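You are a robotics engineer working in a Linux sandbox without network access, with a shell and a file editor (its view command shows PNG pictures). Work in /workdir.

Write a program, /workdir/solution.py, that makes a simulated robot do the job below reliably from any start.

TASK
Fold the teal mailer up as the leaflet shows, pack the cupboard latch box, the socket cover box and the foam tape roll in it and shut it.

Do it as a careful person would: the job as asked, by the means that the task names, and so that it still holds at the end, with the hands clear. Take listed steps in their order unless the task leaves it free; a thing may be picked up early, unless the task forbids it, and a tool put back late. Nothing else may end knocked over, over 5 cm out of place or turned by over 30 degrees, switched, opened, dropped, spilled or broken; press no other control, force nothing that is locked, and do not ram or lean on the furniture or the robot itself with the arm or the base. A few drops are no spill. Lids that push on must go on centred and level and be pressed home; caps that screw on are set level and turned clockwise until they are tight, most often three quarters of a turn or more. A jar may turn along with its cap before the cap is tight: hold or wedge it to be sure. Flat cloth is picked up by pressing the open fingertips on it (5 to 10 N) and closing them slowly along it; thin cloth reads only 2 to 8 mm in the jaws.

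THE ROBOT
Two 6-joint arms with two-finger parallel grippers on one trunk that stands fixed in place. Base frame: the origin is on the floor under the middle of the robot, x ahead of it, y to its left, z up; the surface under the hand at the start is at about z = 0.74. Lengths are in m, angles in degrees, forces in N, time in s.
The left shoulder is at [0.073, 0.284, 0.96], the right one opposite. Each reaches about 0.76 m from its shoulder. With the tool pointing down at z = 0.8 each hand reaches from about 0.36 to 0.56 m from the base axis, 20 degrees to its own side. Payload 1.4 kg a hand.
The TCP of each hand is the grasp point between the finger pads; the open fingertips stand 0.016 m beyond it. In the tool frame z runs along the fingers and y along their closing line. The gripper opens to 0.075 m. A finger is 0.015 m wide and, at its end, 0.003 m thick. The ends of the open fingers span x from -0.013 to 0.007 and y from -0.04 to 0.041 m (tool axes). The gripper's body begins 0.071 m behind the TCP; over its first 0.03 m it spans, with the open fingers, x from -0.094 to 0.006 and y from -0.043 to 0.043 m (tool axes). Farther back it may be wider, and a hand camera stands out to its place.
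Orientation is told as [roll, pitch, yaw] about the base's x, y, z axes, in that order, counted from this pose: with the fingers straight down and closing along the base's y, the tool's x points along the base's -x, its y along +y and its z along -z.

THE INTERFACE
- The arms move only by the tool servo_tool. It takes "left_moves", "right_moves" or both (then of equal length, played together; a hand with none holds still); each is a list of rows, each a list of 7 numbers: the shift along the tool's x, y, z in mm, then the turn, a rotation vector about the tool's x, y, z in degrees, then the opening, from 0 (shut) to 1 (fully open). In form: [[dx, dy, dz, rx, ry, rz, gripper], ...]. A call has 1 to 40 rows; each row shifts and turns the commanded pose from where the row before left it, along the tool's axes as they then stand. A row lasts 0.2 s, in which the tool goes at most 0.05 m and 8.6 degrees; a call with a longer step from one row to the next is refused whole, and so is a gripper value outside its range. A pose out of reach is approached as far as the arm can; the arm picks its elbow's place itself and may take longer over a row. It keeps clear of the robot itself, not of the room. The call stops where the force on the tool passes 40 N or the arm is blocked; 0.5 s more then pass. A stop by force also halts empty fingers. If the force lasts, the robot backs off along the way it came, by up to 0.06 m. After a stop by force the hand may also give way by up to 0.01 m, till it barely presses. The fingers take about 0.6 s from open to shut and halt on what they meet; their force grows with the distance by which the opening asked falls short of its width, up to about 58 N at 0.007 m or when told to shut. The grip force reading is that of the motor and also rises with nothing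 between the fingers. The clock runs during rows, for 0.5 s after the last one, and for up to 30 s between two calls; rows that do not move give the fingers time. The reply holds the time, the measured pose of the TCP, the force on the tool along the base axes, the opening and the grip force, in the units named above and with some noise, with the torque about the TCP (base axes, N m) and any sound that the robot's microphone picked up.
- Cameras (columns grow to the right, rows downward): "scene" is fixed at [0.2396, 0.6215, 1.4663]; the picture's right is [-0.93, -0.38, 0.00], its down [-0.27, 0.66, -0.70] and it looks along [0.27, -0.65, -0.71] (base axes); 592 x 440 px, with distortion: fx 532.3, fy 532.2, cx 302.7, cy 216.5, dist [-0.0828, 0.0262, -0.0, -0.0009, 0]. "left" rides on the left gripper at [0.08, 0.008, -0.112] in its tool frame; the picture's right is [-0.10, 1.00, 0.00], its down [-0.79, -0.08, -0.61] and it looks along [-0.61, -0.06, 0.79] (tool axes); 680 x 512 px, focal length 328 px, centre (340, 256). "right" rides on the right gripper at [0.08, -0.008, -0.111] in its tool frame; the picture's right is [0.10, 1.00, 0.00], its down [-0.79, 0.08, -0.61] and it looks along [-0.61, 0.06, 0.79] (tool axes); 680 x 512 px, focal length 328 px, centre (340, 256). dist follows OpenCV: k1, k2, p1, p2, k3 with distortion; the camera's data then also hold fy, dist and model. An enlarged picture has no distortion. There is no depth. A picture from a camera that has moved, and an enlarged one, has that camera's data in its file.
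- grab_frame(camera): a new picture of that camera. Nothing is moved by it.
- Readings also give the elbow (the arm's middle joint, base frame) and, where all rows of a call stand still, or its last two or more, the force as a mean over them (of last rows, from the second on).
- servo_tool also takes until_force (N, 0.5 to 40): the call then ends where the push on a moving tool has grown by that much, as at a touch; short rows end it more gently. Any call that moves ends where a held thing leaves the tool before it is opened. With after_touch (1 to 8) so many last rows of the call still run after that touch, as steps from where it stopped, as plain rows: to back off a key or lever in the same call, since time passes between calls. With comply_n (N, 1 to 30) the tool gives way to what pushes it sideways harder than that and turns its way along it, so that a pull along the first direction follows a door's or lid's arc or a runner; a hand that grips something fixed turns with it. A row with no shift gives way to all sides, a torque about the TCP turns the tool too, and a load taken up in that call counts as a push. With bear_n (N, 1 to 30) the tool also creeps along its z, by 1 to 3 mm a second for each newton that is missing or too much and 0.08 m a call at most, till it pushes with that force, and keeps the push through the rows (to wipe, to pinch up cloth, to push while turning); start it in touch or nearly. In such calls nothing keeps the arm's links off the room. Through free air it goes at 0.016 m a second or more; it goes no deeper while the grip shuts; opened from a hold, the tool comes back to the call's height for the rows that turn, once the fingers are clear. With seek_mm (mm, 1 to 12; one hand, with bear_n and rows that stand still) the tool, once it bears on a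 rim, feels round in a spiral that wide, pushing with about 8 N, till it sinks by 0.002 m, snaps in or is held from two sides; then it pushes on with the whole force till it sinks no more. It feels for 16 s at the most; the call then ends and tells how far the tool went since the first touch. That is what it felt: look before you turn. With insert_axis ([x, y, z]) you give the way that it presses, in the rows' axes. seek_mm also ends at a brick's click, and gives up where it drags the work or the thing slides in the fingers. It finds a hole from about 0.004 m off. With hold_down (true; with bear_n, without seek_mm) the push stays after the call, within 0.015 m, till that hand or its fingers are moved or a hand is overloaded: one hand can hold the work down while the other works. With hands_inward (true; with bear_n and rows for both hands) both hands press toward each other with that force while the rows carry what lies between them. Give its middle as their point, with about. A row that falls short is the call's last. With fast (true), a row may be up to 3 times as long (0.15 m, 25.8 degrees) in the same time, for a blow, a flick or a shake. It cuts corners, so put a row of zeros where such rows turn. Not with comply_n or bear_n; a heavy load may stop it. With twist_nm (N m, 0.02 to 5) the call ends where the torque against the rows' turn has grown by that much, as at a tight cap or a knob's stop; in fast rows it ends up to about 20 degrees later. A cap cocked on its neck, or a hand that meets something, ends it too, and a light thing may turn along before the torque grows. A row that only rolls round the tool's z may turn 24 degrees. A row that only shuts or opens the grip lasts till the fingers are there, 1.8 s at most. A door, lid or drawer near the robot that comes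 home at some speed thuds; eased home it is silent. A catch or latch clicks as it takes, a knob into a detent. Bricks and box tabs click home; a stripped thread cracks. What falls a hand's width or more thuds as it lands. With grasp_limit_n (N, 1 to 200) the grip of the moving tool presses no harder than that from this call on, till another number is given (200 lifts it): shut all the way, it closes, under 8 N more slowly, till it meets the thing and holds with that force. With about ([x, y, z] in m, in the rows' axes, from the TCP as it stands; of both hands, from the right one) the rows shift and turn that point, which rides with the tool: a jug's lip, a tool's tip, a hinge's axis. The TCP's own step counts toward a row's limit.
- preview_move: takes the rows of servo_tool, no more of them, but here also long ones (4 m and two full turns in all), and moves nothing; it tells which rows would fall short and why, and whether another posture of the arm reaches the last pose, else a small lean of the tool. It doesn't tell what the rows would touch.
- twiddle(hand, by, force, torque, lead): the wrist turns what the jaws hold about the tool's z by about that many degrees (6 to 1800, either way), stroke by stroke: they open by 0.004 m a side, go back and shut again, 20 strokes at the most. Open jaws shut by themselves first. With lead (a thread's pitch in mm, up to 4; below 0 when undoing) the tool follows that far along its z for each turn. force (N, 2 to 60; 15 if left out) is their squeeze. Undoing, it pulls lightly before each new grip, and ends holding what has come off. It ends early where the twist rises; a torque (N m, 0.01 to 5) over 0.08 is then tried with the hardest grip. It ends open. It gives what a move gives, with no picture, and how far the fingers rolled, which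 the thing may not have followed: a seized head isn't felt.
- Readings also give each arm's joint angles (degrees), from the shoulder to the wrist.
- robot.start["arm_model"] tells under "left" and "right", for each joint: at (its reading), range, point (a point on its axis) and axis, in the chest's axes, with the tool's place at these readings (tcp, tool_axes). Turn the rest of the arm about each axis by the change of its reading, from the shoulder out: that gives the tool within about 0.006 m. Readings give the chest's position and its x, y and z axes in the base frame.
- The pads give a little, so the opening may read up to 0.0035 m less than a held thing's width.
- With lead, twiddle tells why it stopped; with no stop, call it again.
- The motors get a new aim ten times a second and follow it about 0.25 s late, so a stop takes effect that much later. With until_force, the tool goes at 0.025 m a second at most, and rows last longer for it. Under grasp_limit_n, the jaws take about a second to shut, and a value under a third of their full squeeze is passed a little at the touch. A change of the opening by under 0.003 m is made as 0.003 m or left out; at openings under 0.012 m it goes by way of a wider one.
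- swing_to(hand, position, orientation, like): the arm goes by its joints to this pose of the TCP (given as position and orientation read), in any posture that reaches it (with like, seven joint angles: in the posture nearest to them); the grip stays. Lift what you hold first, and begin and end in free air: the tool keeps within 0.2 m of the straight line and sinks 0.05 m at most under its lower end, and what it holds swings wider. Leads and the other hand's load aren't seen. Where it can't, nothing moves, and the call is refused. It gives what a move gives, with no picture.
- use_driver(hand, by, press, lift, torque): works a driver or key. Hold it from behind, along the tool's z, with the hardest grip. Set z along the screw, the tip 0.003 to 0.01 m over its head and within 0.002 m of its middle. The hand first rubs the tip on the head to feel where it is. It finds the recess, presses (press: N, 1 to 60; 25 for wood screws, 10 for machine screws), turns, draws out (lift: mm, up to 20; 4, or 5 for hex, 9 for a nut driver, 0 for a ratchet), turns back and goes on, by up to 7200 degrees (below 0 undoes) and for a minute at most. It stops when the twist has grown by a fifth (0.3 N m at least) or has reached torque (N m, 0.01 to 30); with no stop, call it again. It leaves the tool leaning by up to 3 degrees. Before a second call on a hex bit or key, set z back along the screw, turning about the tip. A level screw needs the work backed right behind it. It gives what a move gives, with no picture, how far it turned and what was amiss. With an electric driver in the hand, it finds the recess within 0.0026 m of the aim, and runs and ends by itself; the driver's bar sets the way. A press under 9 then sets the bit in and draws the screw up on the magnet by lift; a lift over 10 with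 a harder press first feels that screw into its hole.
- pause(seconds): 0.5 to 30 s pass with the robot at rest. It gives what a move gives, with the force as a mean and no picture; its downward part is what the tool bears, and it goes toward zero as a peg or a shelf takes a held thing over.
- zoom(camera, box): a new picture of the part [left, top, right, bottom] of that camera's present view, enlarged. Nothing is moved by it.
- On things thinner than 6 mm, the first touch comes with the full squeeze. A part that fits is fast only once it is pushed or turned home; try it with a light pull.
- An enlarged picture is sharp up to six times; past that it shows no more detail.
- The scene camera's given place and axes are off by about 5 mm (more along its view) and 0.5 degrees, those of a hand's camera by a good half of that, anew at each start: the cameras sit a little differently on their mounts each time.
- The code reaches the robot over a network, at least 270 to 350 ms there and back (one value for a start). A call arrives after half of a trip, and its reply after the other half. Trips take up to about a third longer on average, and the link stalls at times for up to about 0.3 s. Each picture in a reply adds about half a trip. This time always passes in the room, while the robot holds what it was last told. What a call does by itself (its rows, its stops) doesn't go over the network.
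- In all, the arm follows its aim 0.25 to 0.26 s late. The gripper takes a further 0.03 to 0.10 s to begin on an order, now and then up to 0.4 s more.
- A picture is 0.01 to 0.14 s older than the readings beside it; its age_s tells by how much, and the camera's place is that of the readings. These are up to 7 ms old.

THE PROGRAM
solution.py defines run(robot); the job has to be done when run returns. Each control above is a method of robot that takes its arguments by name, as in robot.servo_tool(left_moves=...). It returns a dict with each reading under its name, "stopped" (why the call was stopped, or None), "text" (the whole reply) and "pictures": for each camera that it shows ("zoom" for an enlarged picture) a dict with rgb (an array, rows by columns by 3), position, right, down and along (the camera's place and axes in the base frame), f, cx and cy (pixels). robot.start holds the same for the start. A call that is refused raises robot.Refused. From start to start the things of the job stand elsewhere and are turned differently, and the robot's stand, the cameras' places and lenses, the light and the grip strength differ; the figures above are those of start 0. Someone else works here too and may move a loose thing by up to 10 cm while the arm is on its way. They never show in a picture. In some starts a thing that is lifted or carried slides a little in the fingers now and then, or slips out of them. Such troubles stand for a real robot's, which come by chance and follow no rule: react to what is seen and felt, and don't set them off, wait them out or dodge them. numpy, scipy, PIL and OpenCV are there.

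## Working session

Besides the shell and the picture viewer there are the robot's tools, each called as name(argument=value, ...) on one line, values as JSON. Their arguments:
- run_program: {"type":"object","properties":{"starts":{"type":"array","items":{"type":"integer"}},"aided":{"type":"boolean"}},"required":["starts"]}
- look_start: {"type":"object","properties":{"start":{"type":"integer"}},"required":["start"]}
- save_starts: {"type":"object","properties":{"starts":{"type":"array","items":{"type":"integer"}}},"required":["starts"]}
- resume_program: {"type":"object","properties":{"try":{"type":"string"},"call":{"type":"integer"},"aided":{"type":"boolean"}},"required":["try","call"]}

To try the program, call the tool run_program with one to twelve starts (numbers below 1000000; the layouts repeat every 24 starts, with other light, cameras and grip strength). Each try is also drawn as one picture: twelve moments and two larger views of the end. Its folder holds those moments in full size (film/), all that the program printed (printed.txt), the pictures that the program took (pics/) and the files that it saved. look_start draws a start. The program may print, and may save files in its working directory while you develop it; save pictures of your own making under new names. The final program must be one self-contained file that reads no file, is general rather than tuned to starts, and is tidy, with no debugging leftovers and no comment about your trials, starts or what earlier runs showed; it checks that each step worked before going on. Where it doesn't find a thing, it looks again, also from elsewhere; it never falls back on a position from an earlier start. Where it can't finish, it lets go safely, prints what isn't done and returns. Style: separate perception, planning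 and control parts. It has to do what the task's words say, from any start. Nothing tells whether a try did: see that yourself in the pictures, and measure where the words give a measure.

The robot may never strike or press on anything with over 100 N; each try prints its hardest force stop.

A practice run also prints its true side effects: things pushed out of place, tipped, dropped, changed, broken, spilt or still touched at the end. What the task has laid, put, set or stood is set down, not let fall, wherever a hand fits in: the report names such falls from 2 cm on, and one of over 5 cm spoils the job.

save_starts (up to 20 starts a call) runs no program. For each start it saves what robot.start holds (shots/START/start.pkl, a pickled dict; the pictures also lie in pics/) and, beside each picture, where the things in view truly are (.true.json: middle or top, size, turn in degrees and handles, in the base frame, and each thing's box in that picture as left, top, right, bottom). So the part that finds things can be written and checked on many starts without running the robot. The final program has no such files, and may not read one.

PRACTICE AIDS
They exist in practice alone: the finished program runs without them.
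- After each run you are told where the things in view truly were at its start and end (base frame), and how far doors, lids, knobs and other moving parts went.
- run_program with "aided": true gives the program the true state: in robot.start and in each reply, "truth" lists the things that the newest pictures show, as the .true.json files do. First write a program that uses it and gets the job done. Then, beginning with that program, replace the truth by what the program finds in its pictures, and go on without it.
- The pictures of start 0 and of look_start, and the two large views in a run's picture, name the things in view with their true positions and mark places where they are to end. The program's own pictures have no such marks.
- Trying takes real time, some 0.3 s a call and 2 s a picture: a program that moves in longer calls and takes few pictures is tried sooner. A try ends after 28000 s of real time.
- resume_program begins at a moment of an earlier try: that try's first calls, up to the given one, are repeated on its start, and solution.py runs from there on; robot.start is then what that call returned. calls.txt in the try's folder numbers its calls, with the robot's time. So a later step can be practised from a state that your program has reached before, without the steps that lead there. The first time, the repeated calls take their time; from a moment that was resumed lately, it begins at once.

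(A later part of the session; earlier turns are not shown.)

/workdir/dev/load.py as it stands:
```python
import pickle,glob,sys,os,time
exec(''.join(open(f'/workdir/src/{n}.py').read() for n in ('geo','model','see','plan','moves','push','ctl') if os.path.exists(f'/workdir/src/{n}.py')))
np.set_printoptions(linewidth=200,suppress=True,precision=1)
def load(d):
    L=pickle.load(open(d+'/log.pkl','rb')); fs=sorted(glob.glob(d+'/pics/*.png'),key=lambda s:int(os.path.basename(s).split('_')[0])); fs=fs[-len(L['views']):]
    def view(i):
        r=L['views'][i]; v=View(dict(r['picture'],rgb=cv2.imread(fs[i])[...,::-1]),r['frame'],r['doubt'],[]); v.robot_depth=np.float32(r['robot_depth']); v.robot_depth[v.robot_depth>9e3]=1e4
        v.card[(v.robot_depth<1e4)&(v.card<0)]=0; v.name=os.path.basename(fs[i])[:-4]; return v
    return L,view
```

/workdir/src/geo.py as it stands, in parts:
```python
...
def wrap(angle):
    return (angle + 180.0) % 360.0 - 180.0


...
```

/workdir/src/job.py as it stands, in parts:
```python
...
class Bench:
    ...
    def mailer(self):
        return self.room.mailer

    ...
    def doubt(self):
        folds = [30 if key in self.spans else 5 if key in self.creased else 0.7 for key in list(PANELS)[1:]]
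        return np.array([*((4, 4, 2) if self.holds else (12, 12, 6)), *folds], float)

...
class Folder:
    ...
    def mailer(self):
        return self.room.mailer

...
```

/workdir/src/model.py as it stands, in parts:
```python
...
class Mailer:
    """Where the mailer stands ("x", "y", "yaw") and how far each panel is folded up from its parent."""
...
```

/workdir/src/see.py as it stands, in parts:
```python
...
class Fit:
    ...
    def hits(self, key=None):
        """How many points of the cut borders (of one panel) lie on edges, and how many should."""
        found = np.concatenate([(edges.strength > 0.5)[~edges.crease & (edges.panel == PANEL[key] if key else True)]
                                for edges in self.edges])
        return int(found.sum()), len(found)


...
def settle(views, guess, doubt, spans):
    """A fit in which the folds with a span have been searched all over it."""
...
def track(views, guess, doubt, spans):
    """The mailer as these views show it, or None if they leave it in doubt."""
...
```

```bash
cd /workdir && cut -c1-130 runs/059_start17/log.txt | tail -8; echo; cut -c1-130 runs/059_start9/log.txt | awk '$1>255 && $1<790' | grep -v "CK\|TROUBLE"; echo; cut -c1-130 runs/059_start10/log.txt | awk '$1>300 && $1<745'| grep -v "CK\|TROUBLE"
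```

```text
125 CK 2 90
125 == 2 set the things aside
129 sight v28 foam t True [ 524. -410.] 0 err [-1. -4.] 0 z 0.748
137   grip right 0.0
137 TROUBLE 96 the foam tape roll is not in the fingers
141   lag 99 r at [171. 367.  99.] short by [ 12. -14.   4.]
143 TROUBLE 102 a pose is out of the right arm's reach
143 FAILED in 2 

258 look#2 n177 r2 0.1s [434. -44. -36.] 
273   ~ 181 stopped in row 27 (right hand): the force on the tool passed its limit at 40 N (the readings are from after the stop);
280 look#3 n188 l3 0.3s [413.  19. -62.] 
292 look#4 n194 r2 0.2s [408.  42. -66.] 
308 look#5 n202 l2 0.1s [414.  77. -79.] 
310 == 4 raise the front wall
317 look#6 n208 r1 0.0s [413.  78. -79.] 
324   lag 212 r at [ 12. -25.   2.] short by [-4.  8.  3.]
326 look#7 n215 l1 0.0s [411.  78. -79.] 
338 look#8 n223 l2 0.2s [413.  80. -79.] front=10
362 look#9 n234 l2 0.2s [414.  78. -79.] front=75
365 == 5 raise the back wall
374 look#10 n242 l1 0.0s [413.  79. -79.] 
380   grip left 2.7
387 look#11 n252 l2 0.1s [409.  28. -92.] 
390 look#12 n256 l2 0.1s [409.  28. -92.] 
399 look#13 n263 r1 0.0s [407.  28. -92.] 
413 look#14 n271 r2 0.3s [408.  28. -93.] back=-0 lid=7
425   lag 275 r at [ 34. -10.  55.] short by [  5.  -1. -15.]
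444 look#15 n284 r4 1.6s [408.  28. -93.] back=57 lid=8 flap=-1
444   fallback
446 == 6 set both walls upright
481 look#16 n303 r3 0.5s [410.  43. 267.] back=82 front=78 lid=11 ERR back=5 lid=-7
506 look#17 n315 l3 0.6s [409.  22. 267.] back=82 front=84 lid=10 ERR lid=-5
509 == 7 turn the mailer to the front
519 look#18 n325 l1 0.1s [408.  19. 267.] 
526   grip left 2.7
533 look#19 n335 l2 0.1s [409.  -4. -24.] 
542 look#20 n339 l2 0.1s [408.  -3. -24.] 
549   grip left 2.9
556 look#21 n349 l2 0.1s [410.  -0.  -0.] 
558 == 8 fold the four ears in
562 look#22 n353 l1 0.1s [412.   2.   0.] 
569   lag 357 l at [ 7. 38.  2.] short by [ 8. -5.  5.]
573 look#23 n360 r1 0.0s [409.  -1.  -0.] 
581   lag 364 r at [-30. -59.  20.] short by [ 9. -4. -1.]
592 look#24 n369 r2 0.1s [410.  -3.  -0.] RFE=97
596 look#25 n372 r1 0.0s [409.  -1.   0.] 
615 look#26 n381 r2 0.1s [410.  -2.  -0.] RBE=88
628 look#27 n388 r1 0.1s [411.   0.  -0.] 
635   lag 392 r at [  7. -38.   2.] short by [13.  1.  7.]
639 look#28 n395 l1 0.0s [409.   4.   0.]  ERR y=5
658 look#29 n404 l2 0.1s [410.   3.  -0.] LFE=94 ERR y=4
663 look#30 n407 l1 0.0s [408.   3.  -0.] 
671   lag 411 l at [38. 59. 20.] short by [-8.  1. -8.]
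682 look#31 n416 l2 0.2s [410.   3.  -0.] LBE=88 ERR y=4
684 == 9 roll the left side wall
708 look#32 n436 l1 0.2s [408.   3.  -0.] back=83 front=84
718   lag 440 l at [  0. 201.  64.] short by [-1. 11. -0.]
721 look#33 n444 l2 0.2s [409.   3.   0.] LO=9 ERR LI=-5 LT=-13 y=5
721   fallback
736   grip left 17.9
752 look#34 n463 l4 2.3s [409.  -2.   0.] LO=51 LT=46 LI=64 ERR LI=21 LFE=5 LT=42 LO=37
752   fallback
768   lag 469 l at [-0. 87. 24.] short by [-27.  15. -50.]
769   grip left 0.0
784 look#35 n482 l4 1.5s [411.  -2.   0.] LO=88 LT=45 LI=64 ERR LI=21 LFE=-5 LT=43
784   fallback

313 look#8 n206 r2 0.2s [423. -71.  75.] front=76
316 == 5 raise the back wall
325 look#9 n214 r1 0.0s [423. -71.  75.] 
331   grip right 2.5
338 look#10 n224 r2 0.1s [409. -34.  92.] 
341 look#11 n228 r2 0.1s [408. -32.  92.] 
351 look#12 n235 l1 0.1s [405. -31.  92.] 
366 look#13 n243 l2 1.0s [405. -33.  92.] back=-0 lid=8
378   lag 247 l at [34. 10. 55.] short by [  3.  -1. -13.]
401 look#14 n256 l4 5.3s [405. -33.  92.] back=58 lid=5 flap=-1 ERR lid=4
401   fallback
403 == 6 set both walls upright
426   lag 269 l at [ 3. 10. 27.] short by [-7.  0.  5.]
439 look#15 n275 l3 1.0s [409. -50.  92.] back=82 front=78 lid=7 ERR lid=-4
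464 look#16 n287 r3 1.7s [405. -29.  92.] back=82 front=84 lid=6
469 == 7 turn the mailer to the front
480 look#17 n297 r1 0.0s [406. -28.  93.] 
487   grip right 2.7
494 look#18 n307 r2 0.1s [404.  -4.  24.] 
507 look#19 n313 l2 0.1s [403.  -4.  24.] 
514   grip left 2.2
521 look#20 n323 l2 0.1s [405.  -0.  -0.] 
523 == 8 fold the four ears in
528 look#21 n327 l1 0.0s [407.   2.   0.] 
535   ~ 331 stopped in row 15 (left hand): the arm was blocked (hand on something outside); the commanded pose is now the measured
538   lag 333 l at [-47.  51. 104.] short by [ 7. -4. 10.]
541 look#22 n338 l3 0.1s [404.   1.   0.] 
546 look#23 n341 l1 0.0s [408.   1.   0.] 
553   lag 345 l at [ 7. 38.  2.] short by [11. -2.  7.]
556 look#24 n348 r1 0.0s [406.  -2.  -0.] 
576 look#25 n357 r2 0.2s [406.  -3.   0.] RFE=97
581 look#26 n360 r1 0.1s [406.  -1.   0.] 
589   lag 364 r at [ 33. -59.  20.] short by [-9. -2. -7.]
600 look#27 n369 r2 0.1s [407.  -2.   0.] RBE=91
614 look#28 n376 r1 0.1s [408.  -0.   0.] 
625 look#29 n383 l1 0.0s [404.   2.   0.] 
634   lag 387 l at [-33.  59.  20.] short by [10.  4. -2.]
645 look#30 n392 l2 0.2s [405.   3.  -0.] LFE=99
649 look#31 n395 l1 0.0s [403.   2.  -0.] 
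669 look#32 n404 l2 0.1s [406.   3.   0.] LBE=90
671 == 9 roll the left side wall
696 look#33 n424 l1 0.2s [404.   3.  -0.] back=82 front=84
706   lag 428 l at [  0. 201.  64.] short by [2. 9. 0.]
710 look#34 n432 l2 0.1s [403.   3.   1.] LO=9 ERR LI=-15
710   fallback
725   grip left 8.3
742 look#35 n451 l4 3.6s [403.   3.   1.] LO=51 LT=32 LI=69 ERR LI=16 LFE=10 LT=56 LO=37
742   fallback
```

```bash
cd /workdir && sed -n '86,134p' dev/common.py | cut -c1-330; grep -l "click" runs/0[345]*/printed.txt
```

```text
def strip_lift(d,side):
    h=side; s=SIDES[side]; rig=d.rig; g=40; N=6; D=5; rig[h].opening=g
    R=ori(0,-s*12); F=lambda y,z: tip([0,s*y,z],R,y=s*g/2); sw=lambda f:[0,s*f[0],f[2]]
    trav(d,**{h:F(256,60)}); d.move(**{h:[F(256,10)]},g=g)
    d.move(**{h:[(F(255,0),[0,0,-D])]},step=6)
    d.move(**{h:[(F(244,0),[0,0,-D]),(F(243,0),[0,-s*(N+2),-D]),(F(243,0),[0,-s*N,0])]+[(F(*p),sw(f)) for a in (5,10,15,20,25) for p,f in [polar(93.3,1,149-a*.3,a,N,1.5)]]},step=9,rest=10); print(where(d,h,s*g/2)); d.truth('lifted',cam=h)
    R2=ori(0,-s*55); F2=lambda y,z: tip([0,s*y,z],R2)
    d.move(**{h:[F(245,50),F(270,50)]},step=20); d.move(**{h:[F2(270,30),F2(258,7)]},g=0,step=15); d.truth('released',cam=h)
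def strip_point(side,a,b,r=50,z=-3):
    return panel_point({f'{side} outer':a,f'{side} top':b/2,f'{side} inner':b/2},f'{side} inner',0,SIDES[side]*(173.2+r),z)
def strip_over(d,side):
    h=side; s=SIDES[side]
    def P(a,tilt,F,g=0):
        p,n=strip_point(side,a,0,r=45); return tip(p+[0,0,max(0,7-p[2])],turn('x',-s*tilt)@ori(0,0,-a/6),y=-s*g/2),n*F,g
    d.move(**{h:[P(0,55,0)]+[P(a,55,1.2) for a in np.linspace(8,50,5)]+[P(60,53,1.2,20),P(70,50,1.2,45),P(80,47,1.2,65),P(88,45,1.2,75)]},step=18,say=True); d.truth('up',cam=h,**{f'{side} outer':90})
def strip_tuck(d,side):
    h=side; s=SIDES[side]; M=d.M
    def P(b,F=3.3):
        roll=np.interp(b,(0,40,90,120,150,175),(45,42,32,18,8,0)); R=turn('x',-s*roll)@ori(0,0,-np.interp(b,(0,90),(15,33)))
        p,n=strip_point(side,91,b,r=np.interp(b,(0,100,150),(44,44,50)),z=-1)
        g=min(75,(94.8+np.interp(b,(70,100,130,170,180),(15,5,2,0,-5))-s*p[1])/np.cos(np.radians(roll)))
        return tip(p,R,y=-s*g/2),n*F*[0,b<100,1],g
    d.move(**{h:[P(b) for b in (0,20,40,55,70,80,90,100,110,120,130,140,150,160,170,180)]},step=7,say=True,rest=1); d.truth(f'tuck',cam=h,**{f'{side} top':90,f'{side} inner':90}); need(gap(M,d.M)[0]<10 and gap(d.rig[h].aim,d.rig[h].tool)[0]<25,'slid'); d.M=M
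    rig=d.rig; rig.grip(h,0,grasp_limit_n=50); d.say(h)
    A=inverse(d.M)@rig[h].tool
    for lim,N in ((14,26),(10,26)):
        d.move(**{h:[(A,[0,0,-N])]},grasp_limit_n=lim,rest=4,say=True); d.truth(f'{lim} {N}',cam=h)
    d.move(**{h:[inverse(d.M)@rig[h].tool]},grasp_limit_n=200)
def strip_leave(d,side):
    h=side; d.rig.grip(h,40); d.truth('open',cam=h)
    A=inverse(d.M)@d.rig[h].aim; d.move(**{h:[A@pose(None,[0,0,-90])]},step=15); d.truth('out',cam=h)
def straighten(d,side):
    h=side; s=SIDES[side]
    F=lambda x,y,z,f=0:(tip([x,s*y,z],turn('z',s*15)@ori(0,-s*62)),[f,0,0])
    d.move(**{h:[F(60,175,110),F(122,175,130),F(122,125,130)]},step=25); d.move(**{h:[F(52,125,132,-.5)]},step=10,say=True,rest=2); d.truth('straight',cam=h,back=92)
    d.move(**{h:[F(80,125,130),F(80,175,130),F(-90,135,50),F(-90,84,42)]},step=18); d.move(**{h:[F(-65,84,42,1.5)]},step=7,say=True,rest=2); d.truth('straight',cam=h,front=92,back=85)
    d.move(**{h:[F(-85,84,42),F(-85,135,50)]},step=12); d.truth('straightened',cam=h,front=85)
def hold_in(d,h,N=26):
    s=SIDES[h]; hold(d,h,(7,s*38),turn('x',-8*s)@ori(0,0,-31),N)
def overfold(d,which,top=152):
    W={'right':(-54,-1,ori(-90,0,-70)),'left':(54,1,ori(-90,0,70))}; h='right' if which=='front' else 'left'; o='left' if h=='right' else 'right'
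    def P(h,a,Ft=0,r=58,down=0):
        x0,sg,R=W[h]; p,f=polar(x0,sg,r,a,0,Ft); return tip([p[0],10,p[1]],R),np.array(f)+[0,0,-down]
    d.move(**{k:[P(k,a,min(3.5,(a-60)*.07)) for a in (70,85,100,115,128)] for k in W},step=10)
    d.move(**{h:[P(h,128,2,down=3)],o:[P(o,a,0,r) for a,r in ((110,58),(90,50),(70,40),(45,40))]},step=12)
    for a in (140,top): 
        d.move(**{h:[P(h,a,2,down=5+(a-128)*.25)]},step=5,say=True,rest=2); M=d.M; d.truth(which,**{which:a}); d.M=M
    wait(d,8); d.say(h)
    d.move(**{h:[P(h,130,1)]+[P(h,a) for a in (110,90,70)],o:[P(o,45,0,40),P(o,60,0,50)]},step=12); d.truth('over',cam=h,**{which:90})
runs/047_start10/printed.txt
runs/049_start10/printed.txt
runs/050_start10/printed.txt
runs/051_start10/printed.txt
```

```bash
cd /workdir && for r in 047 049 050; do echo "== $r"; cut -c1-190 runs/${r}_start10/printed.txt | head -42; tail -22 runs/${r}_start10/solution.py | cut -c1-260; done
```

```text
== 047
    t=438.3 r aim [  0. -87.  24.] d [-1.6 -2.7  4.8] ang 0.8 F [-1.7 -2.5  2.4] w 8.5
  [45] [404.  -2.] 0.0  back=85 front=85 LBE=-3 LFE=-1 lid=6 RFE=90 RI=111 RO=90 RT=69 RW=1
    t=443.6 r aim [ -3. -89.  29.] d [-6.6 -4.4 -5.4] ang 1.6 F [ 2.9 -0.4 19. ] w 8.8
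  [20 25] [403.  -2.] 0.0  back=85 front=85 LBE=-3 LFE=-1 lid=6 RFE=90 RI=110 RO=90 RT=70 RW=1
24.1
     ~ 446.0 heard: click, click
    t=446.0 r aim [ -3. -89.  29.] d [-5.6 -4.5 -6.5] ang 1.5 F [ 3.1 -0.1 18.7] w 9.0
  [14 25] [403.  -2.] 0.0  back=87 front=87 LBE=-3 LFE=-1 lid=6 RFE=90 RI=100 RO=90 RT=80 RW=1
16.1
    t=448.8 r aim [ -3. -89.  29.] d [-4.1 -2.4 -8. ] ang 1.1 F [ 3.1 -0.7 12.7] w 9.5
  [9 20] [403.  -2.] 0.0  back=87 front=88 LBE=-3 LFE=-1 lid=6 RFE=90 RI=100 RO=90 RT=80 RW=1
10.3
  [open] [403.  -2.] 0.0  back=87 front=88 LBE=-3 LFE=-1 lid=6 RFE=90 RI=100 RO=90 RT=80 RW=1
  [out] [403.  -2.] 0.0  back=87 front=88 LBE=-3 LFE=-1 lid=6 RFE=90 RI=100 RO=90 RT=80 RW=1
CHECKPOINT rolled 194
    s=SIDES[h]; hold(d,h,(7,s*38),turn('x',-8*s)@ori(0,0,-31),N)
def overfold(d,which,top=152):
    W={'right':(-54,-1,ori(-90,0,-70)),'left':(54,1,ori(-90,0,70))}; h='right' if which=='front' else 'left'; o='left' if h=='right' else 'right'
    def P(h,a,Ft=0,r=58,down=0):
        x0,sg,R=W[h]; p,f=polar(x0,sg,r,a,0,Ft); return tip([p[0],10,p[1]],R),np.array(f)+[0,0,-down]
    d.move(**{k:[P(k,a,min(3.5,(a-60)*.07)) for a in (70,85,100,115,128)] for k in W},step=10)
    d.move(**{h:[P(h,128,2,down=3)],o:[P(o,a,0,r) for a,r in ((110,58),(90,50),(70,40),(45,40))]},step=12)
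    for a in (140,top): 
        d.move(**{h:[P(h,a,2,down=5+(a-128)*.25)]},step=5,say=True,rest=2); M=d.M; d.truth(which,**{which:a}); d.M=M
    wait(d,8); d.say(h)
    d.move(**{h:[P(h,130,1)]+[P(h,a) for a in (110,90,70)],o:[P(o,45,0,40),P(o,60,0,50)]},step=12); d.truth('over',cam=h,**{which:90})
def run(robot):
    d=Dev(robot); rig=d.rig; h='right'
    rig.grip(h,0,grasp_limit_n=45); d.say(h); d.truth('45',cam=h)
    rig.robot.zoom(camera='right',box=[250,100,470,270])
    A=inverse(d.M)@rig[h].tool
    for lim,N in ((20,25),(14,25),(9,20)):
        d.move(right=[(A,[0,0,-N])],grasp_limit_n=lim,rest=4,say=True); d.truth(f'{lim} {N}',cam=h); print(rig.reply['right_grip_force'])
        if d.folds['right top']>84: break
    rig.robot.zoom(camera='right',box=[250,100,470,270])
    d.move(right=[inverse(d.M)@rig[h].tool])
    strip_leave(d,'right'); d.checkpoint('rolled')
== 049
    t=581.3 l aim [ 0. 90. 84.] d [1.7 1.  3. ] ang 0.6 F [ 0.4 -0.3  0.5] w 0.0
    t=585.0 l aim [ 0. 90. 78.] d [-31.1  40.7 -76.1] ang 18.4 F [-0.2 -0.4 -0.3] w 0.0
  [top held] [405.  -8.] -2.2  back=89 front=88 LBE=90 LFE=90 LI=100 LO=90 LT=80 lid=6 RFE=90 RI=96 RT=83 RW=1
  [tray] [405. -10.] -1.8  LBE=90 LFE=90 LI=100 LO=90 LT=80 RBE=90 RFE=90 RI=96 RO=90 RT=83 RW=1
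CHECKPOINT tray2 248
    t=603.3 r aim [ 51. -62. 148.] d [-1.5 -0.2  3.5] ang 0.5 F [1.3 0.  0.3] w 2.2
  [pinched] [406.  -9.] -2.2  back=89 front=88 LBE=90 LT=80 lid=6 RBE=90 RI=96 RO=90 RT=83
    t=613.8 l aim [  1.  25. 165.] d [27.9 -4.1 30.3] ang 7.8 F [2.  0.2 7.5] w 0.0
  [flap held] [403.  -7.] 0.0  back=89 flap=35 front=88 LI=100 LT=80 lid=8 RBE=90 RI=96 RO=90 RT=83 RW=1
  [flap] [399.  -3.] -0.7  back=90 flap=16 front=88 LT=80 lid=5 RBE=90 RI=96 RO=90 RT=83 RW=1
    t=628.4 l aim [ 69. 125. 128.] d [-2.3  0.8 -2.9] ang 0.9 F [ 4.4  2.2 -0.6] w 75.0
  [wing] [399.  -7.] -0.3  flap=14 LBE=90 LI=100 LO=90 LT=80 LW=28 lid=5 RBE=90 RI=96 RT=83 RW=1
    t=631.4 l aim [ 46.  98. 126.] d [-0.1 -1.8 -1.4] ang 1.0 F [ 2.8  1.5 -0.8] w 75.0
  [wing] [399.  -7.] -0.8  flap=14 LBE=90 LFE=90 LI=100 LO=90 LT=80 LW=74 lid=5 RBE=90 RT=83 RW=1
    t=635.6 l aim [ 42.  42. 126.] d [ 1.9  6.8 -1.5] ang 0.8 F [-2.   2.7  0.7] w 19.2
  [wing] [401.  -8.] -1.8  back=90 flap=14 LBE=90 LFE=90 LI=99 LO=90 LT=80 LW=154 lid=5 RT=83 RW=1
    t=644.0 l aim [ 42.  42. 126.] d [ 1.9  6.4 -1.4] ang 0.8 F [-2.3  2.4  0.4] w 19.2
  [wing free] [402.  -8.] -1.8  back=90 flap=14 LT=80 LW=91 lid=4 RBE=90 RFE=90 RI=96 RO=90 RT=83
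CHECKPOINT lwing 270
    t=655.2 l aim [-15.  90.  84.] d [ 1.3 -0.2  3.7] ang 0.6 F [1.  2.  1.3] w 0.0
     ~ 658.8 heard: click, click
    t=658.8 l aim [-15.  90.  78.] d [-0.2  3.8 -8. ] ang 2.0 F [ 0.2 -0.9 18.6] w 0.0
  [top held] [402.  -8.] -1.8  flap=14 front=89 LBE=90 LFE=90 LI=99 LO=90 LT=81 LW=91 lid=4 RT=83
    t=668.8 r aim [  69. -125.  128.] d [-3.3 -0.1  0.1] ang 0.7 F [ 2.9 -2.2  0.3] w 75.0
  [wing] [400.  -8.] -2.5 tilt 1 front=89 LBE=90 LFE=90 LI=98 LO=90 LT=81 LW=91 lid=13 RBE=90 RT=83 RW=15
    t=671.8 r aim [ 47. -98. 126.] d [2.5 0.5 3.7] ang 0.9 F [ 3.9 -3.3 -0.8] w 75.0
  [wing] [398.  -9.] -4.0 tilt 2 LBE=90 LFE=90 LI=98 LO=90 LT=81 LW=91 RBE=90 RI=96 RO=90 RT=83 RW=57
    t=676.0 r aim [ 43. -42. 126.] d [-3.7 -2.4  0.6] ang 0.4 F [-3.8 -0.6  1.2] w 19.2
  [wing] [399.  -9.] -3.7 tilt 4 LBE=90 LFE=90 LI=98 LO=90 LT=81 LW=91 lid=3 RBE=90 RI=97 RT=83 RW=155
    t=684.3 r aim [ 43. -42. 126.] d [-3.5 -2.2  0.7] ang 0.4 F [-2.3 -2.5  1. ] w 19.2
  [wing free] [399.  -9.] -3.3 tilt 3 back=90 front=90 LBE=90 LFE=90 LI=98 LO=90 LT=81 LW=91 lid=4 RT=83 RW=92
CHECKPOINT rwing 288
    t=704.0 r aim [ 31. -10. 163.] d [ 3.2  7.1 21.4] ang 2.7 F [5.  3.4 9.3] w 56.0
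  [wedge] [390. -15.] -8.8 tilt 23 flap=24 LBE=90 LFE=90 LI=98 LO=90 LT=82 LW=91 lid=7 RBE=90 RT=83 RW=88
    t=707.1 r aim [ -3. -10. 139.] d [ 6.1 12.8 33.5] ang 5.2 F [-4.8 -5.5 10. ] w 47.5
  [closing] [391. -16.] -8.3 tilt 24 flap=27 LBE=90 LFE=90 LI=98 LO=90 LT=82 LW=91 lid=21 RI=97 RT=83 RW=88
    t=710.2 r aim [-18. -10. 108.] d [16.3 33.  55.5] ang 10.4 F [-3.3 -3.2 15.4] w 55.0
  [closing] [395. -13.] -7.0 tilt 32 flap=33 LBE=90 LFE=90 LI=98 LO=90 LT=82 LW=91 lid=35 RI=97 RT=83 RW=88
    t=712.8 r aim [-18. -10.  90.] d [18.2 37.9 70.3] ang 12.2 F [-5.7 -6.3 20.2] w 61.2
  [closing] [396. -12.] -7.0 tilt 34 flap=38 LBE=90 LFE=90 LI=98 LO=90 LT=82 LW=91 lid=39 RI=97 RT=83 RW=88
CHECKPOINT tucked 299
u 51.35915974955597 g 60.80286463008433
    c,n=np.cos(np.radians(f)),np.sin(np.radians(f)); A=apply(L,[54-r*n+1.5*c,s*15,179.1+r*c+1.5*n])
    across=R[:,1]*s; normal=L[:3,0]; g=(apply(L,[55.5,0,179.1])-A)@normal/(across@normal)+extra
    return tip(A+[0,0,lift],R,y=-s*g/2,x=5),-F*normal,g
def close(d,h):
    a0=d.folds['lid']; S=wedge(d,h,a0,lift=60,extra=12); d.rig[h].opening=S[2]; trav(d,**{h:S[0]})
    d.move(**{h:[wedge(d,h,a0,lift=30,extra=12),wedge(d,h,a0,extra=8)]},step=7,say=True,rest=1); M=d.M; d.truth('wedge',cam=h,flap=111); d.M=M
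    for aa in ((12,20,28),(36,44,50),(56,62)):
        d.move(**{h:[wedge(d,h,a,F=1.5) for a in aa]},step=7,say=True,rest=2); d.truth('closing',cam=h,lid=aa[-1]); d.M=M
def press_lid(d,h):
    s=SIDES[h]; A=inverse(d.M)@d.rig[h].aim; g=d.rig[h].opening; R=ori(-s*90,0,0)
    def P(a,u,F,R): L=lidframe(d,a); return tip(apply(L,[55.5,s*15,74.5+u]),R,y=s*g/2,x=5),-F*L[:3,0]
    u=apply(inverse(lidframe(d,62))@A,[0,s*g/2,TIP])[2]-74.5; print('u',u,'g',g)
    d.move(**{h:[P(62,u,1.5,ori(-s*90,-s*20,-12)),P(68,u,2,ori(-s*90,-s*20,0)),P(78,u,3,ori(-s*90,-s*20,8)),P(90,u,4,ori(-s*90,-s*20,12))]},step=6,say=True,rest=2); d.truth('pressed',cam=h,lid=90,flap=90)
    d.move(**{h:[P(90,u,10,ori(-s*90,-s*20,12))]},say=True,rest=2); wait(d,10); d.truth('pressed',cam=h)
    A=inverse(d.M)@d.rig[h].aim; d.move(**{h:[A,shifted(A,[0,0,15]),shifted(A,[0,0,70])]},step=6); d.truth('let go',cam=h)
def run(robot):
    d=Dev(robot); rig=d.rig
    unhold(d,'right'); rig.travel({'right':HOME['right']})
    hold_top(d,'left',X=0); unhold_top(d,'left'); rig.travel({'left':HOME['left']}); d.truth('tray'); d.checkpoint('tray2')
    pinch_lid(d,'right'); flap(d,'left'); wing(d,'left'); d.checkpoint('lwing')
    hold_top(d,'left'); unpinch(d,'right'); wing(d,'right'); d.checkpoint('rwing')
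    close(d,'right'); d.checkpoint('tucked'); press_lid(d,'right'); unhold_top(d,'left'); rig.travel(HOME); wait(d,10); d.truth('end')
== 050
    t=603.3 r aim [ 51. -62. 148.] d [-2.  -0.2  3. ] ang 0.3 F [-0.   0.2  1.1] w 2.2
  [pinched] [405.  -9.] -2.2  back=89 front=88 LBE=90 LT=80 lid=6 RBE=90 RI=96 RO=90 RT=83
      a=12 F=3.0 lag=-4.7 [-3.  2. -5.]
      a=24 F=2.5 lag=2.0 [ 3.  2. -1.]
      a=36 F=2.7 lag=3.8 [4. 2. 1.]
      a=48 F=3.1 lag=6.8 [6. 1. 4.]
      a=60 F=3.7 lag=9.7 [12.  1.  5.]
      a=72 F=4.6 lag=11.6 [16. -0.  8.]
      a=84 F=5.8 lag=12.8 [21. -1. 12.]
    t=619.0 l aim [  0.  25. 174.] d [30.1 -3.8 17.1] ang 7.4 F [ 6.8 -2.9  7.1] w 0.0
      a=96 F=7.5 lag=11.4 [30. -4. 17.]
    t=620.3 l aim [  2.  25. 163.] d [34.  -4.1 24.3] ang 8.8 F [ 1.9 -0.8  8.3] w 0.0
      a=108 F=8.0 lag=9.6 [34. -4. 24.]
  [flap held] [404.  -9.] 0.0  back=90 flap=36 front=88 LBE=90 LI=100 LT=80 lid=8 RI=96 RO=90 RT=83 RW=2
  [flap] [395.  -3.] -0.7 tilt 1 back=90 flap=21 front=89 LT=80 lid=4 RBE=90 RI=96 RO=90 RT=83 RW=1
    t=635.6 l aim [ 69. 125. 128.] d [-3.1 -1.5 -2.5] ang 1.2 F [4.7 2.3 0.6] w 74.7
  [wing] [398.  -8.] 0.0  flap=18 LBE=90 LI=99 LO=90 LT=80 LW=32 lid=4 RBE=90 RI=96 RT=83 RW=1
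    t=638.6 l aim [ 46.  98. 126.] d [-1.8 -2.  -0.6] ang 1.2 F [ 2.5  2.3 -1.3] w 75.0
  [wing] [398.  -8.] -0.8  flap=18 LBE=90 LFE=90 LI=99 LO=90 LT=80 LW=74 lid=4 RBE=90 RT=83 RW=1
    t=643.8 l aim [ 46.  40. 126.] d [ 4.5  4.7 -0.3] ang 1.1 F [5.1 3.6 0.1] w 14.3
  [wing] [401.  -9.] -1.1  back=90 flap=18 LBE=90 LI=99 LO=90 LT=80 LW=167 lid=4 RBE=90 RT=83 RW=1
    t=652.2 l aim [ 46.  40. 126.] d [5.1 4.4 0. ] ang 1.0 F [-0.   1.6  0.2] w 11.5
  [wing free] [400.  -7.] -1.1  back=90 flap=18 LT=80 LW=100 lid=4 RBE=90 RFE=90 RI=96 RO=90 RT=83
CHECKPOINT lwing 278
    t=663.3 l aim [-15.  88.  82.] d [0.2 0.8 1.6] ang 0.3 F [-3.6  0.2  1.3] w 0.0
     ~ 667.2 heard: click, click
    t=667.2 l aim [-15.  88.  76.] d [-1.5  0.6 -6. ] ang 1.5 F [-0.5  1.3 17.4] w 0.0
  [top held] [400.  -7.] -1.5  flap=18 front=89 LBE=90 LFE=90 LI=89 LO=90 LT=92 LW=100 lid=4 RT=83
    t=677.3 r aim [  69. -125.  128.] d [-3. -1. -1.] ang 0.8 F [ 4.  -2.1 -0.3] w 74.5
  [wing] [398.  -8.] -2.2  front=89 LFE=90 LI=87 LO=90 LT=93 LW=100 lid=13 RBE=90 RO=90 RT=83 RW=14
    t=680.3 r aim [ 47. -98. 126.] d [3.6 0.5 6.3] ang 1.5 F [ 2.4 -2.1  0.2] w 74.5
  [wing] [388.  -8.] -8.4  front=90 LFE=90 LI=87 LO=90 LT=94 LW=99 lid=17 RBE=90 RI=96 RT=83 RW=9
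    t=684.7 r aim [ 46. -40. 126.] d [-1.4 -0.7  3.8] ang 0.7 F [-2.4 -0.8  0.2] w 13.2
  [wing] [385.  -8.] -10.3  back=91 flap=18 front=90 LFE=90 LI=87 LO=90 LT=94 LW=99 lid=8 RT=83 RW=4
    t=693.1 r aim [ 46. -40. 126.] d [-1.3 -0.5  3.9] ang 0.7 F [-2.  -1.2  0.4] w 13.2
  [wing free] [374.  -8.] -16.9  back=91 front=90 LFE=90 LI=86 LO=90 LT=94 LW=99 lid=8 RBE=90 RT=83 RW=4
  [wings] [374.  -8.] -16.9  back=91 flap=18 front=90 LFE=90 LO=90 LT=94 LW=99 lid=8 RBE=90 RT=83 RW=4
CHECKPOINT rwing 297
FAILED: flap
    c,n=np.cos(np.radians(f)),np.sin(np.radians(f)); A=apply(L,[54-r*n+1.5*c,s*15,179.1+r*c+1.5*n])
    across=R[:,1]*s; normal=L[:3,0]; g=g or (apply(L,[55.5,0,179.1])-A)@normal/(across@normal)
    return tip(A+[0,0,lift],R,y=-s*(g/2+np.interp(f+a-p,(80,110),(3,0))),x=5),L[:3,:3]@[-c,0,-n],g
def close(d,h):
    a0,f0=d.folds['lid'],d.folds['flap']; M=d.M; S=wedge(d,h,a0,f0,60,lift=20); d.rig[h].opening=60; trav(d,**{h:S[0]})
    sweep(d,h,lambda f:wedge(d,h,a0,f,60),np.linspace(f0+5,110,5),.3,4); d.truth('wedge',cam=h,flap=111); d.M=M
    G,n,g=wedge(d,h,a0,112); d.move(**{h:[(G,n*2,g)]},step=5); d.say(h); d.truth('wedge',cam=h,flap=111); d.M=M
    F=1.5
    for aa in ((12,20,28),(36,44,50),(56,62)):
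        F=sweep(d,h,lambda a:(wedge(d,h,a,112)[0],-lidframe(d,a)[:3,0],wedge(d,h,a,112)[2]),aa,F,6); d.say(h); d.truth('closing',cam=h,lid=aa[-1]); d.M=M
def press_lid(d,h):
    s=SIDES[h]; A=inverse(d.M)@d.rig[h].aim; g=d.rig[h].opening; M=d.M
    u=apply(inverse(lidframe(d,62))@A,[0,s*g/2,TIP])[2]-74.5; print('u',u,'g',g)
    def P(a): L=lidframe(d,a); return tip(apply(L,[55.5,s*15,74.5+u]),ori(-s*90,-s*5,np.interp(a,(62,66,76,90),(-35,-20,0,8))),y=s*g/2,x=5),-L[:3,0]
    F=sweep(d,h,P,(66,72,78,84,90),3,10); d.truth('pressed',cam=h,lid=90,flap=90); d.M=M
    wait(d,10); d.truth('pressed',cam=h)
    A=inverse(d.M)@d.rig[h].aim; d.move(**{h:[A,shifted(A,[0,0,15]),shifted(A,[0,0,70])]},step=6); d.truth('let go',cam=h)
def run(robot):
    d=Dev(robot); rig=d.rig
    pinch_lid(d,'right'); flap(d,'left'); wing(d,'left'); d.checkpoint('lwing')
    hold_top(d,'left'); unpinch(d,'right'); wing(d,'right'); d.truth('wings'); d.checkpoint('rwing'); need(d.folds['flap']>45,'flap')
    close(d,'right'); d.checkpoint('tucked'); press_lid(d,'right'); unhold_top(d,'left'); rig.travel(HOME); wait(d,10); d.truth('end')
```

```bash
cd /workdir && cat > dev/t9.py <<'EOF'
"""offline replay of looks: python3 dev/t9.py [-a] RUN[:i,j] ..."""
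exec(open('/workdir/dev/load.py').read())
ALL='-a' in sys.argv
def abbr(n): return n if ' ' not in n else ''.join(w[0] for w in n.split()).upper()
for spec in [a for a in sys.argv[1:] if a!='-a']:
    run,_,sel=spec.partition(':')
    for d in sorted(glob.glob(f'runs/{run}') or glob.glob(f'runs/{run}*')):
        L,view=load(d); nv=0;tot=0
        for i,r in enumerate(L['looks']):
            if sel and str(i) not in sel.split(','): continue
            vs=[view(k) for k in range(r['first'],r['last'])]; t0=time.time(); fit=None
            for n in range(min(r['least'],len(vs)),len(vs)+1):
                fit=track(vs[:n],Mailer(r['guess']),r['doubt'],r['spans'])
                if fit: break
            f=fit or settle(vs,Mailer(r['guess']),r['doubt'],r['spans']); T=r['truth']
            err={k:(f.mailer[k]-v if k in 'xy' else wrap(f.mailer[k]-v)) for k,v in T.items()}
            bad={k:e for k,e in err.items() if abs(e)>{'x':4,'y':4,'yaw':2}.get(k,4)}; tot+=1; nv+=n-r['least']
            if bad or not fit or ALL or sel: print(d[5:],i,'st',r['step'],'OK ' if fit else 'BAD',n,'hits',f.hits(),'doubt',f.doubt[:3],{abbr(k):round(float(f.doubt[Mailer.KEYS[k]]),1) for k in r['spans']},' '.join(f'{abbr(k)}={e:.0f}({T[k]:.0f})' for k,e in bad.items()),f'{time.time()-t0:.1f}s')
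        print(d,tot,'looks, extra views',nv)
EOF
python3 dev/t9.py 059_start0 059_start9 059_start10 2>&1 | cut -c1-190
```

```text
059_start0 13 st 5 OK  1 hits (203, 205) doubt [1.7 1.2 0.3] {} x=-4(405) 0.0s
059_start0 27 st 8 OK  1 hits (263, 278) doubt [1.2 1.4 0.3] {} lid=8(15) flap=5(-1) 0.0s
059_start0 32 st 9 OK  1 hits (163, 171) doubt [1.6 1.3 0.3] {'back': 0.9, 'front': 1.6} x=-4(407) 0.1s
059_start0 33 st 9 OK  2 hits (218, 334) doubt [1.5 1.6 0.2] {'LO': 0.6} LI=-13(14) 0.3s
059_start0 34 st 9 BAD 4 hits (328, 450) doubt [0.9 1.  0.2] {'LO': 0.5, 'LT': 6.4, 'LI': 6.4} LI=-6(69) LFE=9(89) LT=6(33) 4.2s
059_start0 35 st 9 BAD 4 hits (442, 556) doubt [0.9 0.9 0.2] {'LO': 0.7, 'LT': 8.2, 'LI': 8.0} LFE=-9(98) 4.6s
059_start0 36 st 9 BAD 4 hits (417, 563) doubt [0.9 1.  0.2] {'LO': 0.5, 'LT': 6.9, 'LI': 7.1} LI=-11(60) LBE=18(74) LT=11(29) 5.0s
059_start0 37 st 9 BAD 4 hits (444, 588) doubt [0.9 0.9 0.2] {'LO': 0.7, 'LT': 8.5, 'LI': 8.2} LBE=-18(91) 4.7s
059_start0 38 st 9 BAD 4 hits (708, 780) doubt [0.8 0.8 0.1] {'LO': 0.7, 'LT': 8.5, 'LI': 8.4} LT=9(33) LI=-9(68) 2.4s
059_start0 40 st 9 BAD 3 hits (433, 494) doubt [1.  1.1 0.2] {'LO': 0.7, 'LT': 8.7, 'LI': 8.4} LT=9(33) LI=-8(68) 1.2s
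runs/059_start0 41 looks, extra views 11
059_start9 16 st 6 OK  3 hits (270, 316) doubt [1.2 2.  0.3] {'back': 2.5, 'front': 0.7, 'lid': 3.6} back=5(82) lid=-7(11) 0.5s
059_start9 17 st 6 OK  3 hits (269, 322) doubt [1.3 1.7 0.3] {'back': 2.7, 'front': 0.7, 'lid': 4.3} lid=-5(10) 0.5s
059_start9 28 st 8 OK  1 hits (223, 237) doubt [1.6 1.3 0.3] {} y=5(-1) 0.0s
059_start9 29 st 8 OK  2 hits (302, 383) doubt [1.2 1.1 0.2] {'LFE': 1.5} y=4(-1) 0.1s
059_start9 31 st 8 OK  2 hits (368, 436) doubt [1.2 1.  0.2] {'LBE': 1.0} y=4(-1) 0.1s
059_start9 33 st 9 OK  2 hits (331, 431) doubt [1.4 1.5 0.2] {'LO': 0.6} LI=-5(5) LT=-13(13) y=5(-2) 0.1s
059_start9 34 st 9 BAD 4 hits (455, 595) doubt [0.9 0.9 0.2] {'LO': 0.5, 'LT': 5.8, 'LI': 5.7} LFE=6(89) 3.7s
059_start9 35 st 9 BAD 4 hits (480, 599) doubt [1.  0.9 0.2] {'LO': 0.5, 'LT': 6.5, 'LI': 6.4} LFE=-5(94) 2.9s
059_start9 36 st 9 BAD 4 hits (502, 613) doubt [0.9 0.9 0.2] {'LO': 0.5, 'LT': 6.3, 'LI': 6.2}  2.9s
059_start9 37 st 9 BAD 4 hits (493, 605) doubt [0.9 0.9 0.2] {'LO': 0.5, 'LT': 6.3, 'LI': 6.2}  2.8s
059_start9 38 st 9 BAD 4 hits (491, 598) doubt [0.9 0.9 0.2] {'LO': 0.5, 'LT': 6.0, 'LI': 6.0}  2.9s
059_start9 39 st 9 BAD 4 hits (633, 682) doubt [0.8 0.9 0.1] {'LO': 0.7, 'LT': 8.7, 'LI': 8.8} LT=6(46) LI=-6(64) 2.4s
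059_start9 41 st 9 BAD 4 hits (470, 575) doubt [0.9 0.9 0.2] {'LO': 0.5, 'LT': 6.7, 'LI': 6.7} LI=-5(64) LT=5(46) 2.8s
059_start9 42 st 9 BAD 4 hits (444, 555) doubt [0.9 1.  0.2] {'LO': 0.5, 'LT': 7.1, 'LI': 6.8} LI=-11(106) LT=12(74) 2.9s
runs/059_start9 43 looks, extra views 19
059_start10 15 st 6 OK  3 hits (168, 257) doubt [1.3 1.7 0.4] {'back': 2.4, 'front': 1.7, 'lid': 3.8} lid=-4(7) 1.0s
059_start10 34 st 9 OK  2 hits (332, 420) doubt [1.3 1.4 0.2] {'LO': 0.6} LI=-15(15) 0.1s
059_start10 35 st 9 BAD 4 hits (402, 555) doubt [1.  1.  0.2] {'LO': 0.6, 'LT': 7.5, 'LI': 7.2} LFE=9(90) 5.9s
059_start10 36 st 9 BAD 4 hits (458, 587) doubt [1.  0.9 0.2] {'LO': 0.7, 'LT': 9.0, 'LI': 8.8} LI=-4(69) LFE=-9(99) 3.6s
059_start10 37 st 9 BAD 4 hits (459, 586) doubt [1.  1.  0.2] {'LO': 0.6, 'LT': 8.4, 'LI': 8.2} LI=-10(69) LT=10(32) 3.7s
059_start10 38 st 9 BAD 4 hits (473, 591) doubt [0.9 0.9 0.2] {'LO': 0.6, 'LT': 8.2, 'LI': 8.1} LI=-9(69) LT=9(32) 3.5s
059_start10 39 st 9 BAD 4 hits (460, 590) doubt [0.9 0.9 0.2] {'LO': 0.6, 'LT': 7.7, 'LI': 7.7} LI=-10(69) LT=9(32) 3.4s
059_start10 40 st 9 BAD 4 hits (864, 936) doubt [0.8 0.8 0.1] {'LO': 0.6, 'LT': 7.7, 'LI': 7.7} LT=9(32) LI=-9(68) 2.8s
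059_start10 42 st 9 BAD 4 hits (797, 863) doubt [0.8 0.9 0.2] {'LO': 0.6, 'LT': 7.5, 'LI': 7.6} LT=6(32) LI=-6(68) 2.6s
059_start10 44 st 9 BAD 4 hits (481, 601) doubt [1.  0.9 0.2] {'LO': 0.5, 'LT': 7.6, 'LI': 7.6} LI=-16(69) LT=16(32) 3.4s
runs/059_start10 45 looks, extra views 18
```

```bash
cd /workdir && python3 - <<'EOF'
exec(open('dev/load.py').read())
L=pickle.load(open('runs/059_start17/log.pkl','rb'))
for n,c in L['calls'].items():
    if n<91: continue
    r=c['reply']; h='right'; a=c['arms'][h]
    print(n,{k:len(v) for k,v in c['args'].items() if 'moves' in k},r['time'],a['aim'][:3,3],a['aim'][:3,2].round(2),'posture',a['posture'],'read',np.array(r[h+'_joint angles']),r[h+'_wrist_force'])
EOF
sed -n '90,104p' runs/059_start17/calls.txt
```

```text
92 {'right_moves': 14} 129.2 [ 520. -408.  832.] [ 0. -0. -1.] posture [-11.3  67.   34.4  78.7  91.4 -12.1] read [-11.2  67.    0.   34.   78.9  91.8 -12. ] [-17.8, 4.1, -0.9]
95 {'right_moves': 5} 131.9 [ 524. -410.  762.] [-0. -0. -1.] posture [-11.4  71.8  40.9  67.4  91.4 -12.2] read [-11.4  71.6   0.   40.5  68.1  91.8 -12.2] [-14.0, 3.3, 1.5]
96 {'right_moves': 1} 137.3 [ 524. -410.  762.] [-0. -0. -1.] posture [-11.4  71.8  40.9  67.4  91.4 -12.2] read [-11.5  71.8   0.   41.3  67.3  91.3 -12.3] [0.4, 0.0, -0.8]
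97 {'right_moves': 1} 138.7 [ 524. -410.  762.] [-0. -0. -1.] posture [-11.4  71.8  40.9  67.4  91.4 -12.2] read [-11.5  72.    0.   41.1  67.5  91.3 -12.3] [-2.0, 0.9, -0.2]
99 {'right_moves': 7} 141.2 [ 524. -410.  855.] [-0. -0. -1.] posture [-11.4  76.3  10.5  88.6  91.4 -12.2] read [-11.6  72.4   0.   18.6  84.7  91.2 -12.4] [-6.8, 1.4, 0.3]
102 {'left_moves': 3} 143.4 [ 524. -410.  855.] [-0. -0. -1.] posture [-11.4  76.3  10.5  88.6  91.4 -12.2] read [-11.5  73.5   0.   15.7  85.7  91.3 -12.4] [-2.6, 1.7, 2.2]
90 125.0 s pause
91 125.4 s preview_move
92 129.2 s servo_tool
93 129.4 s grab_frame
94 130.0 s preview_move
95 131.9 s servo_tool
96 137.3 s servo_tool
97 138.7 s servo_tool
98 139.0 s preview_move
99 141.2 s servo_tool
100 141.5 s grab_frame
101 142.0 s preview_move
102 143.4 s servo_tool
```

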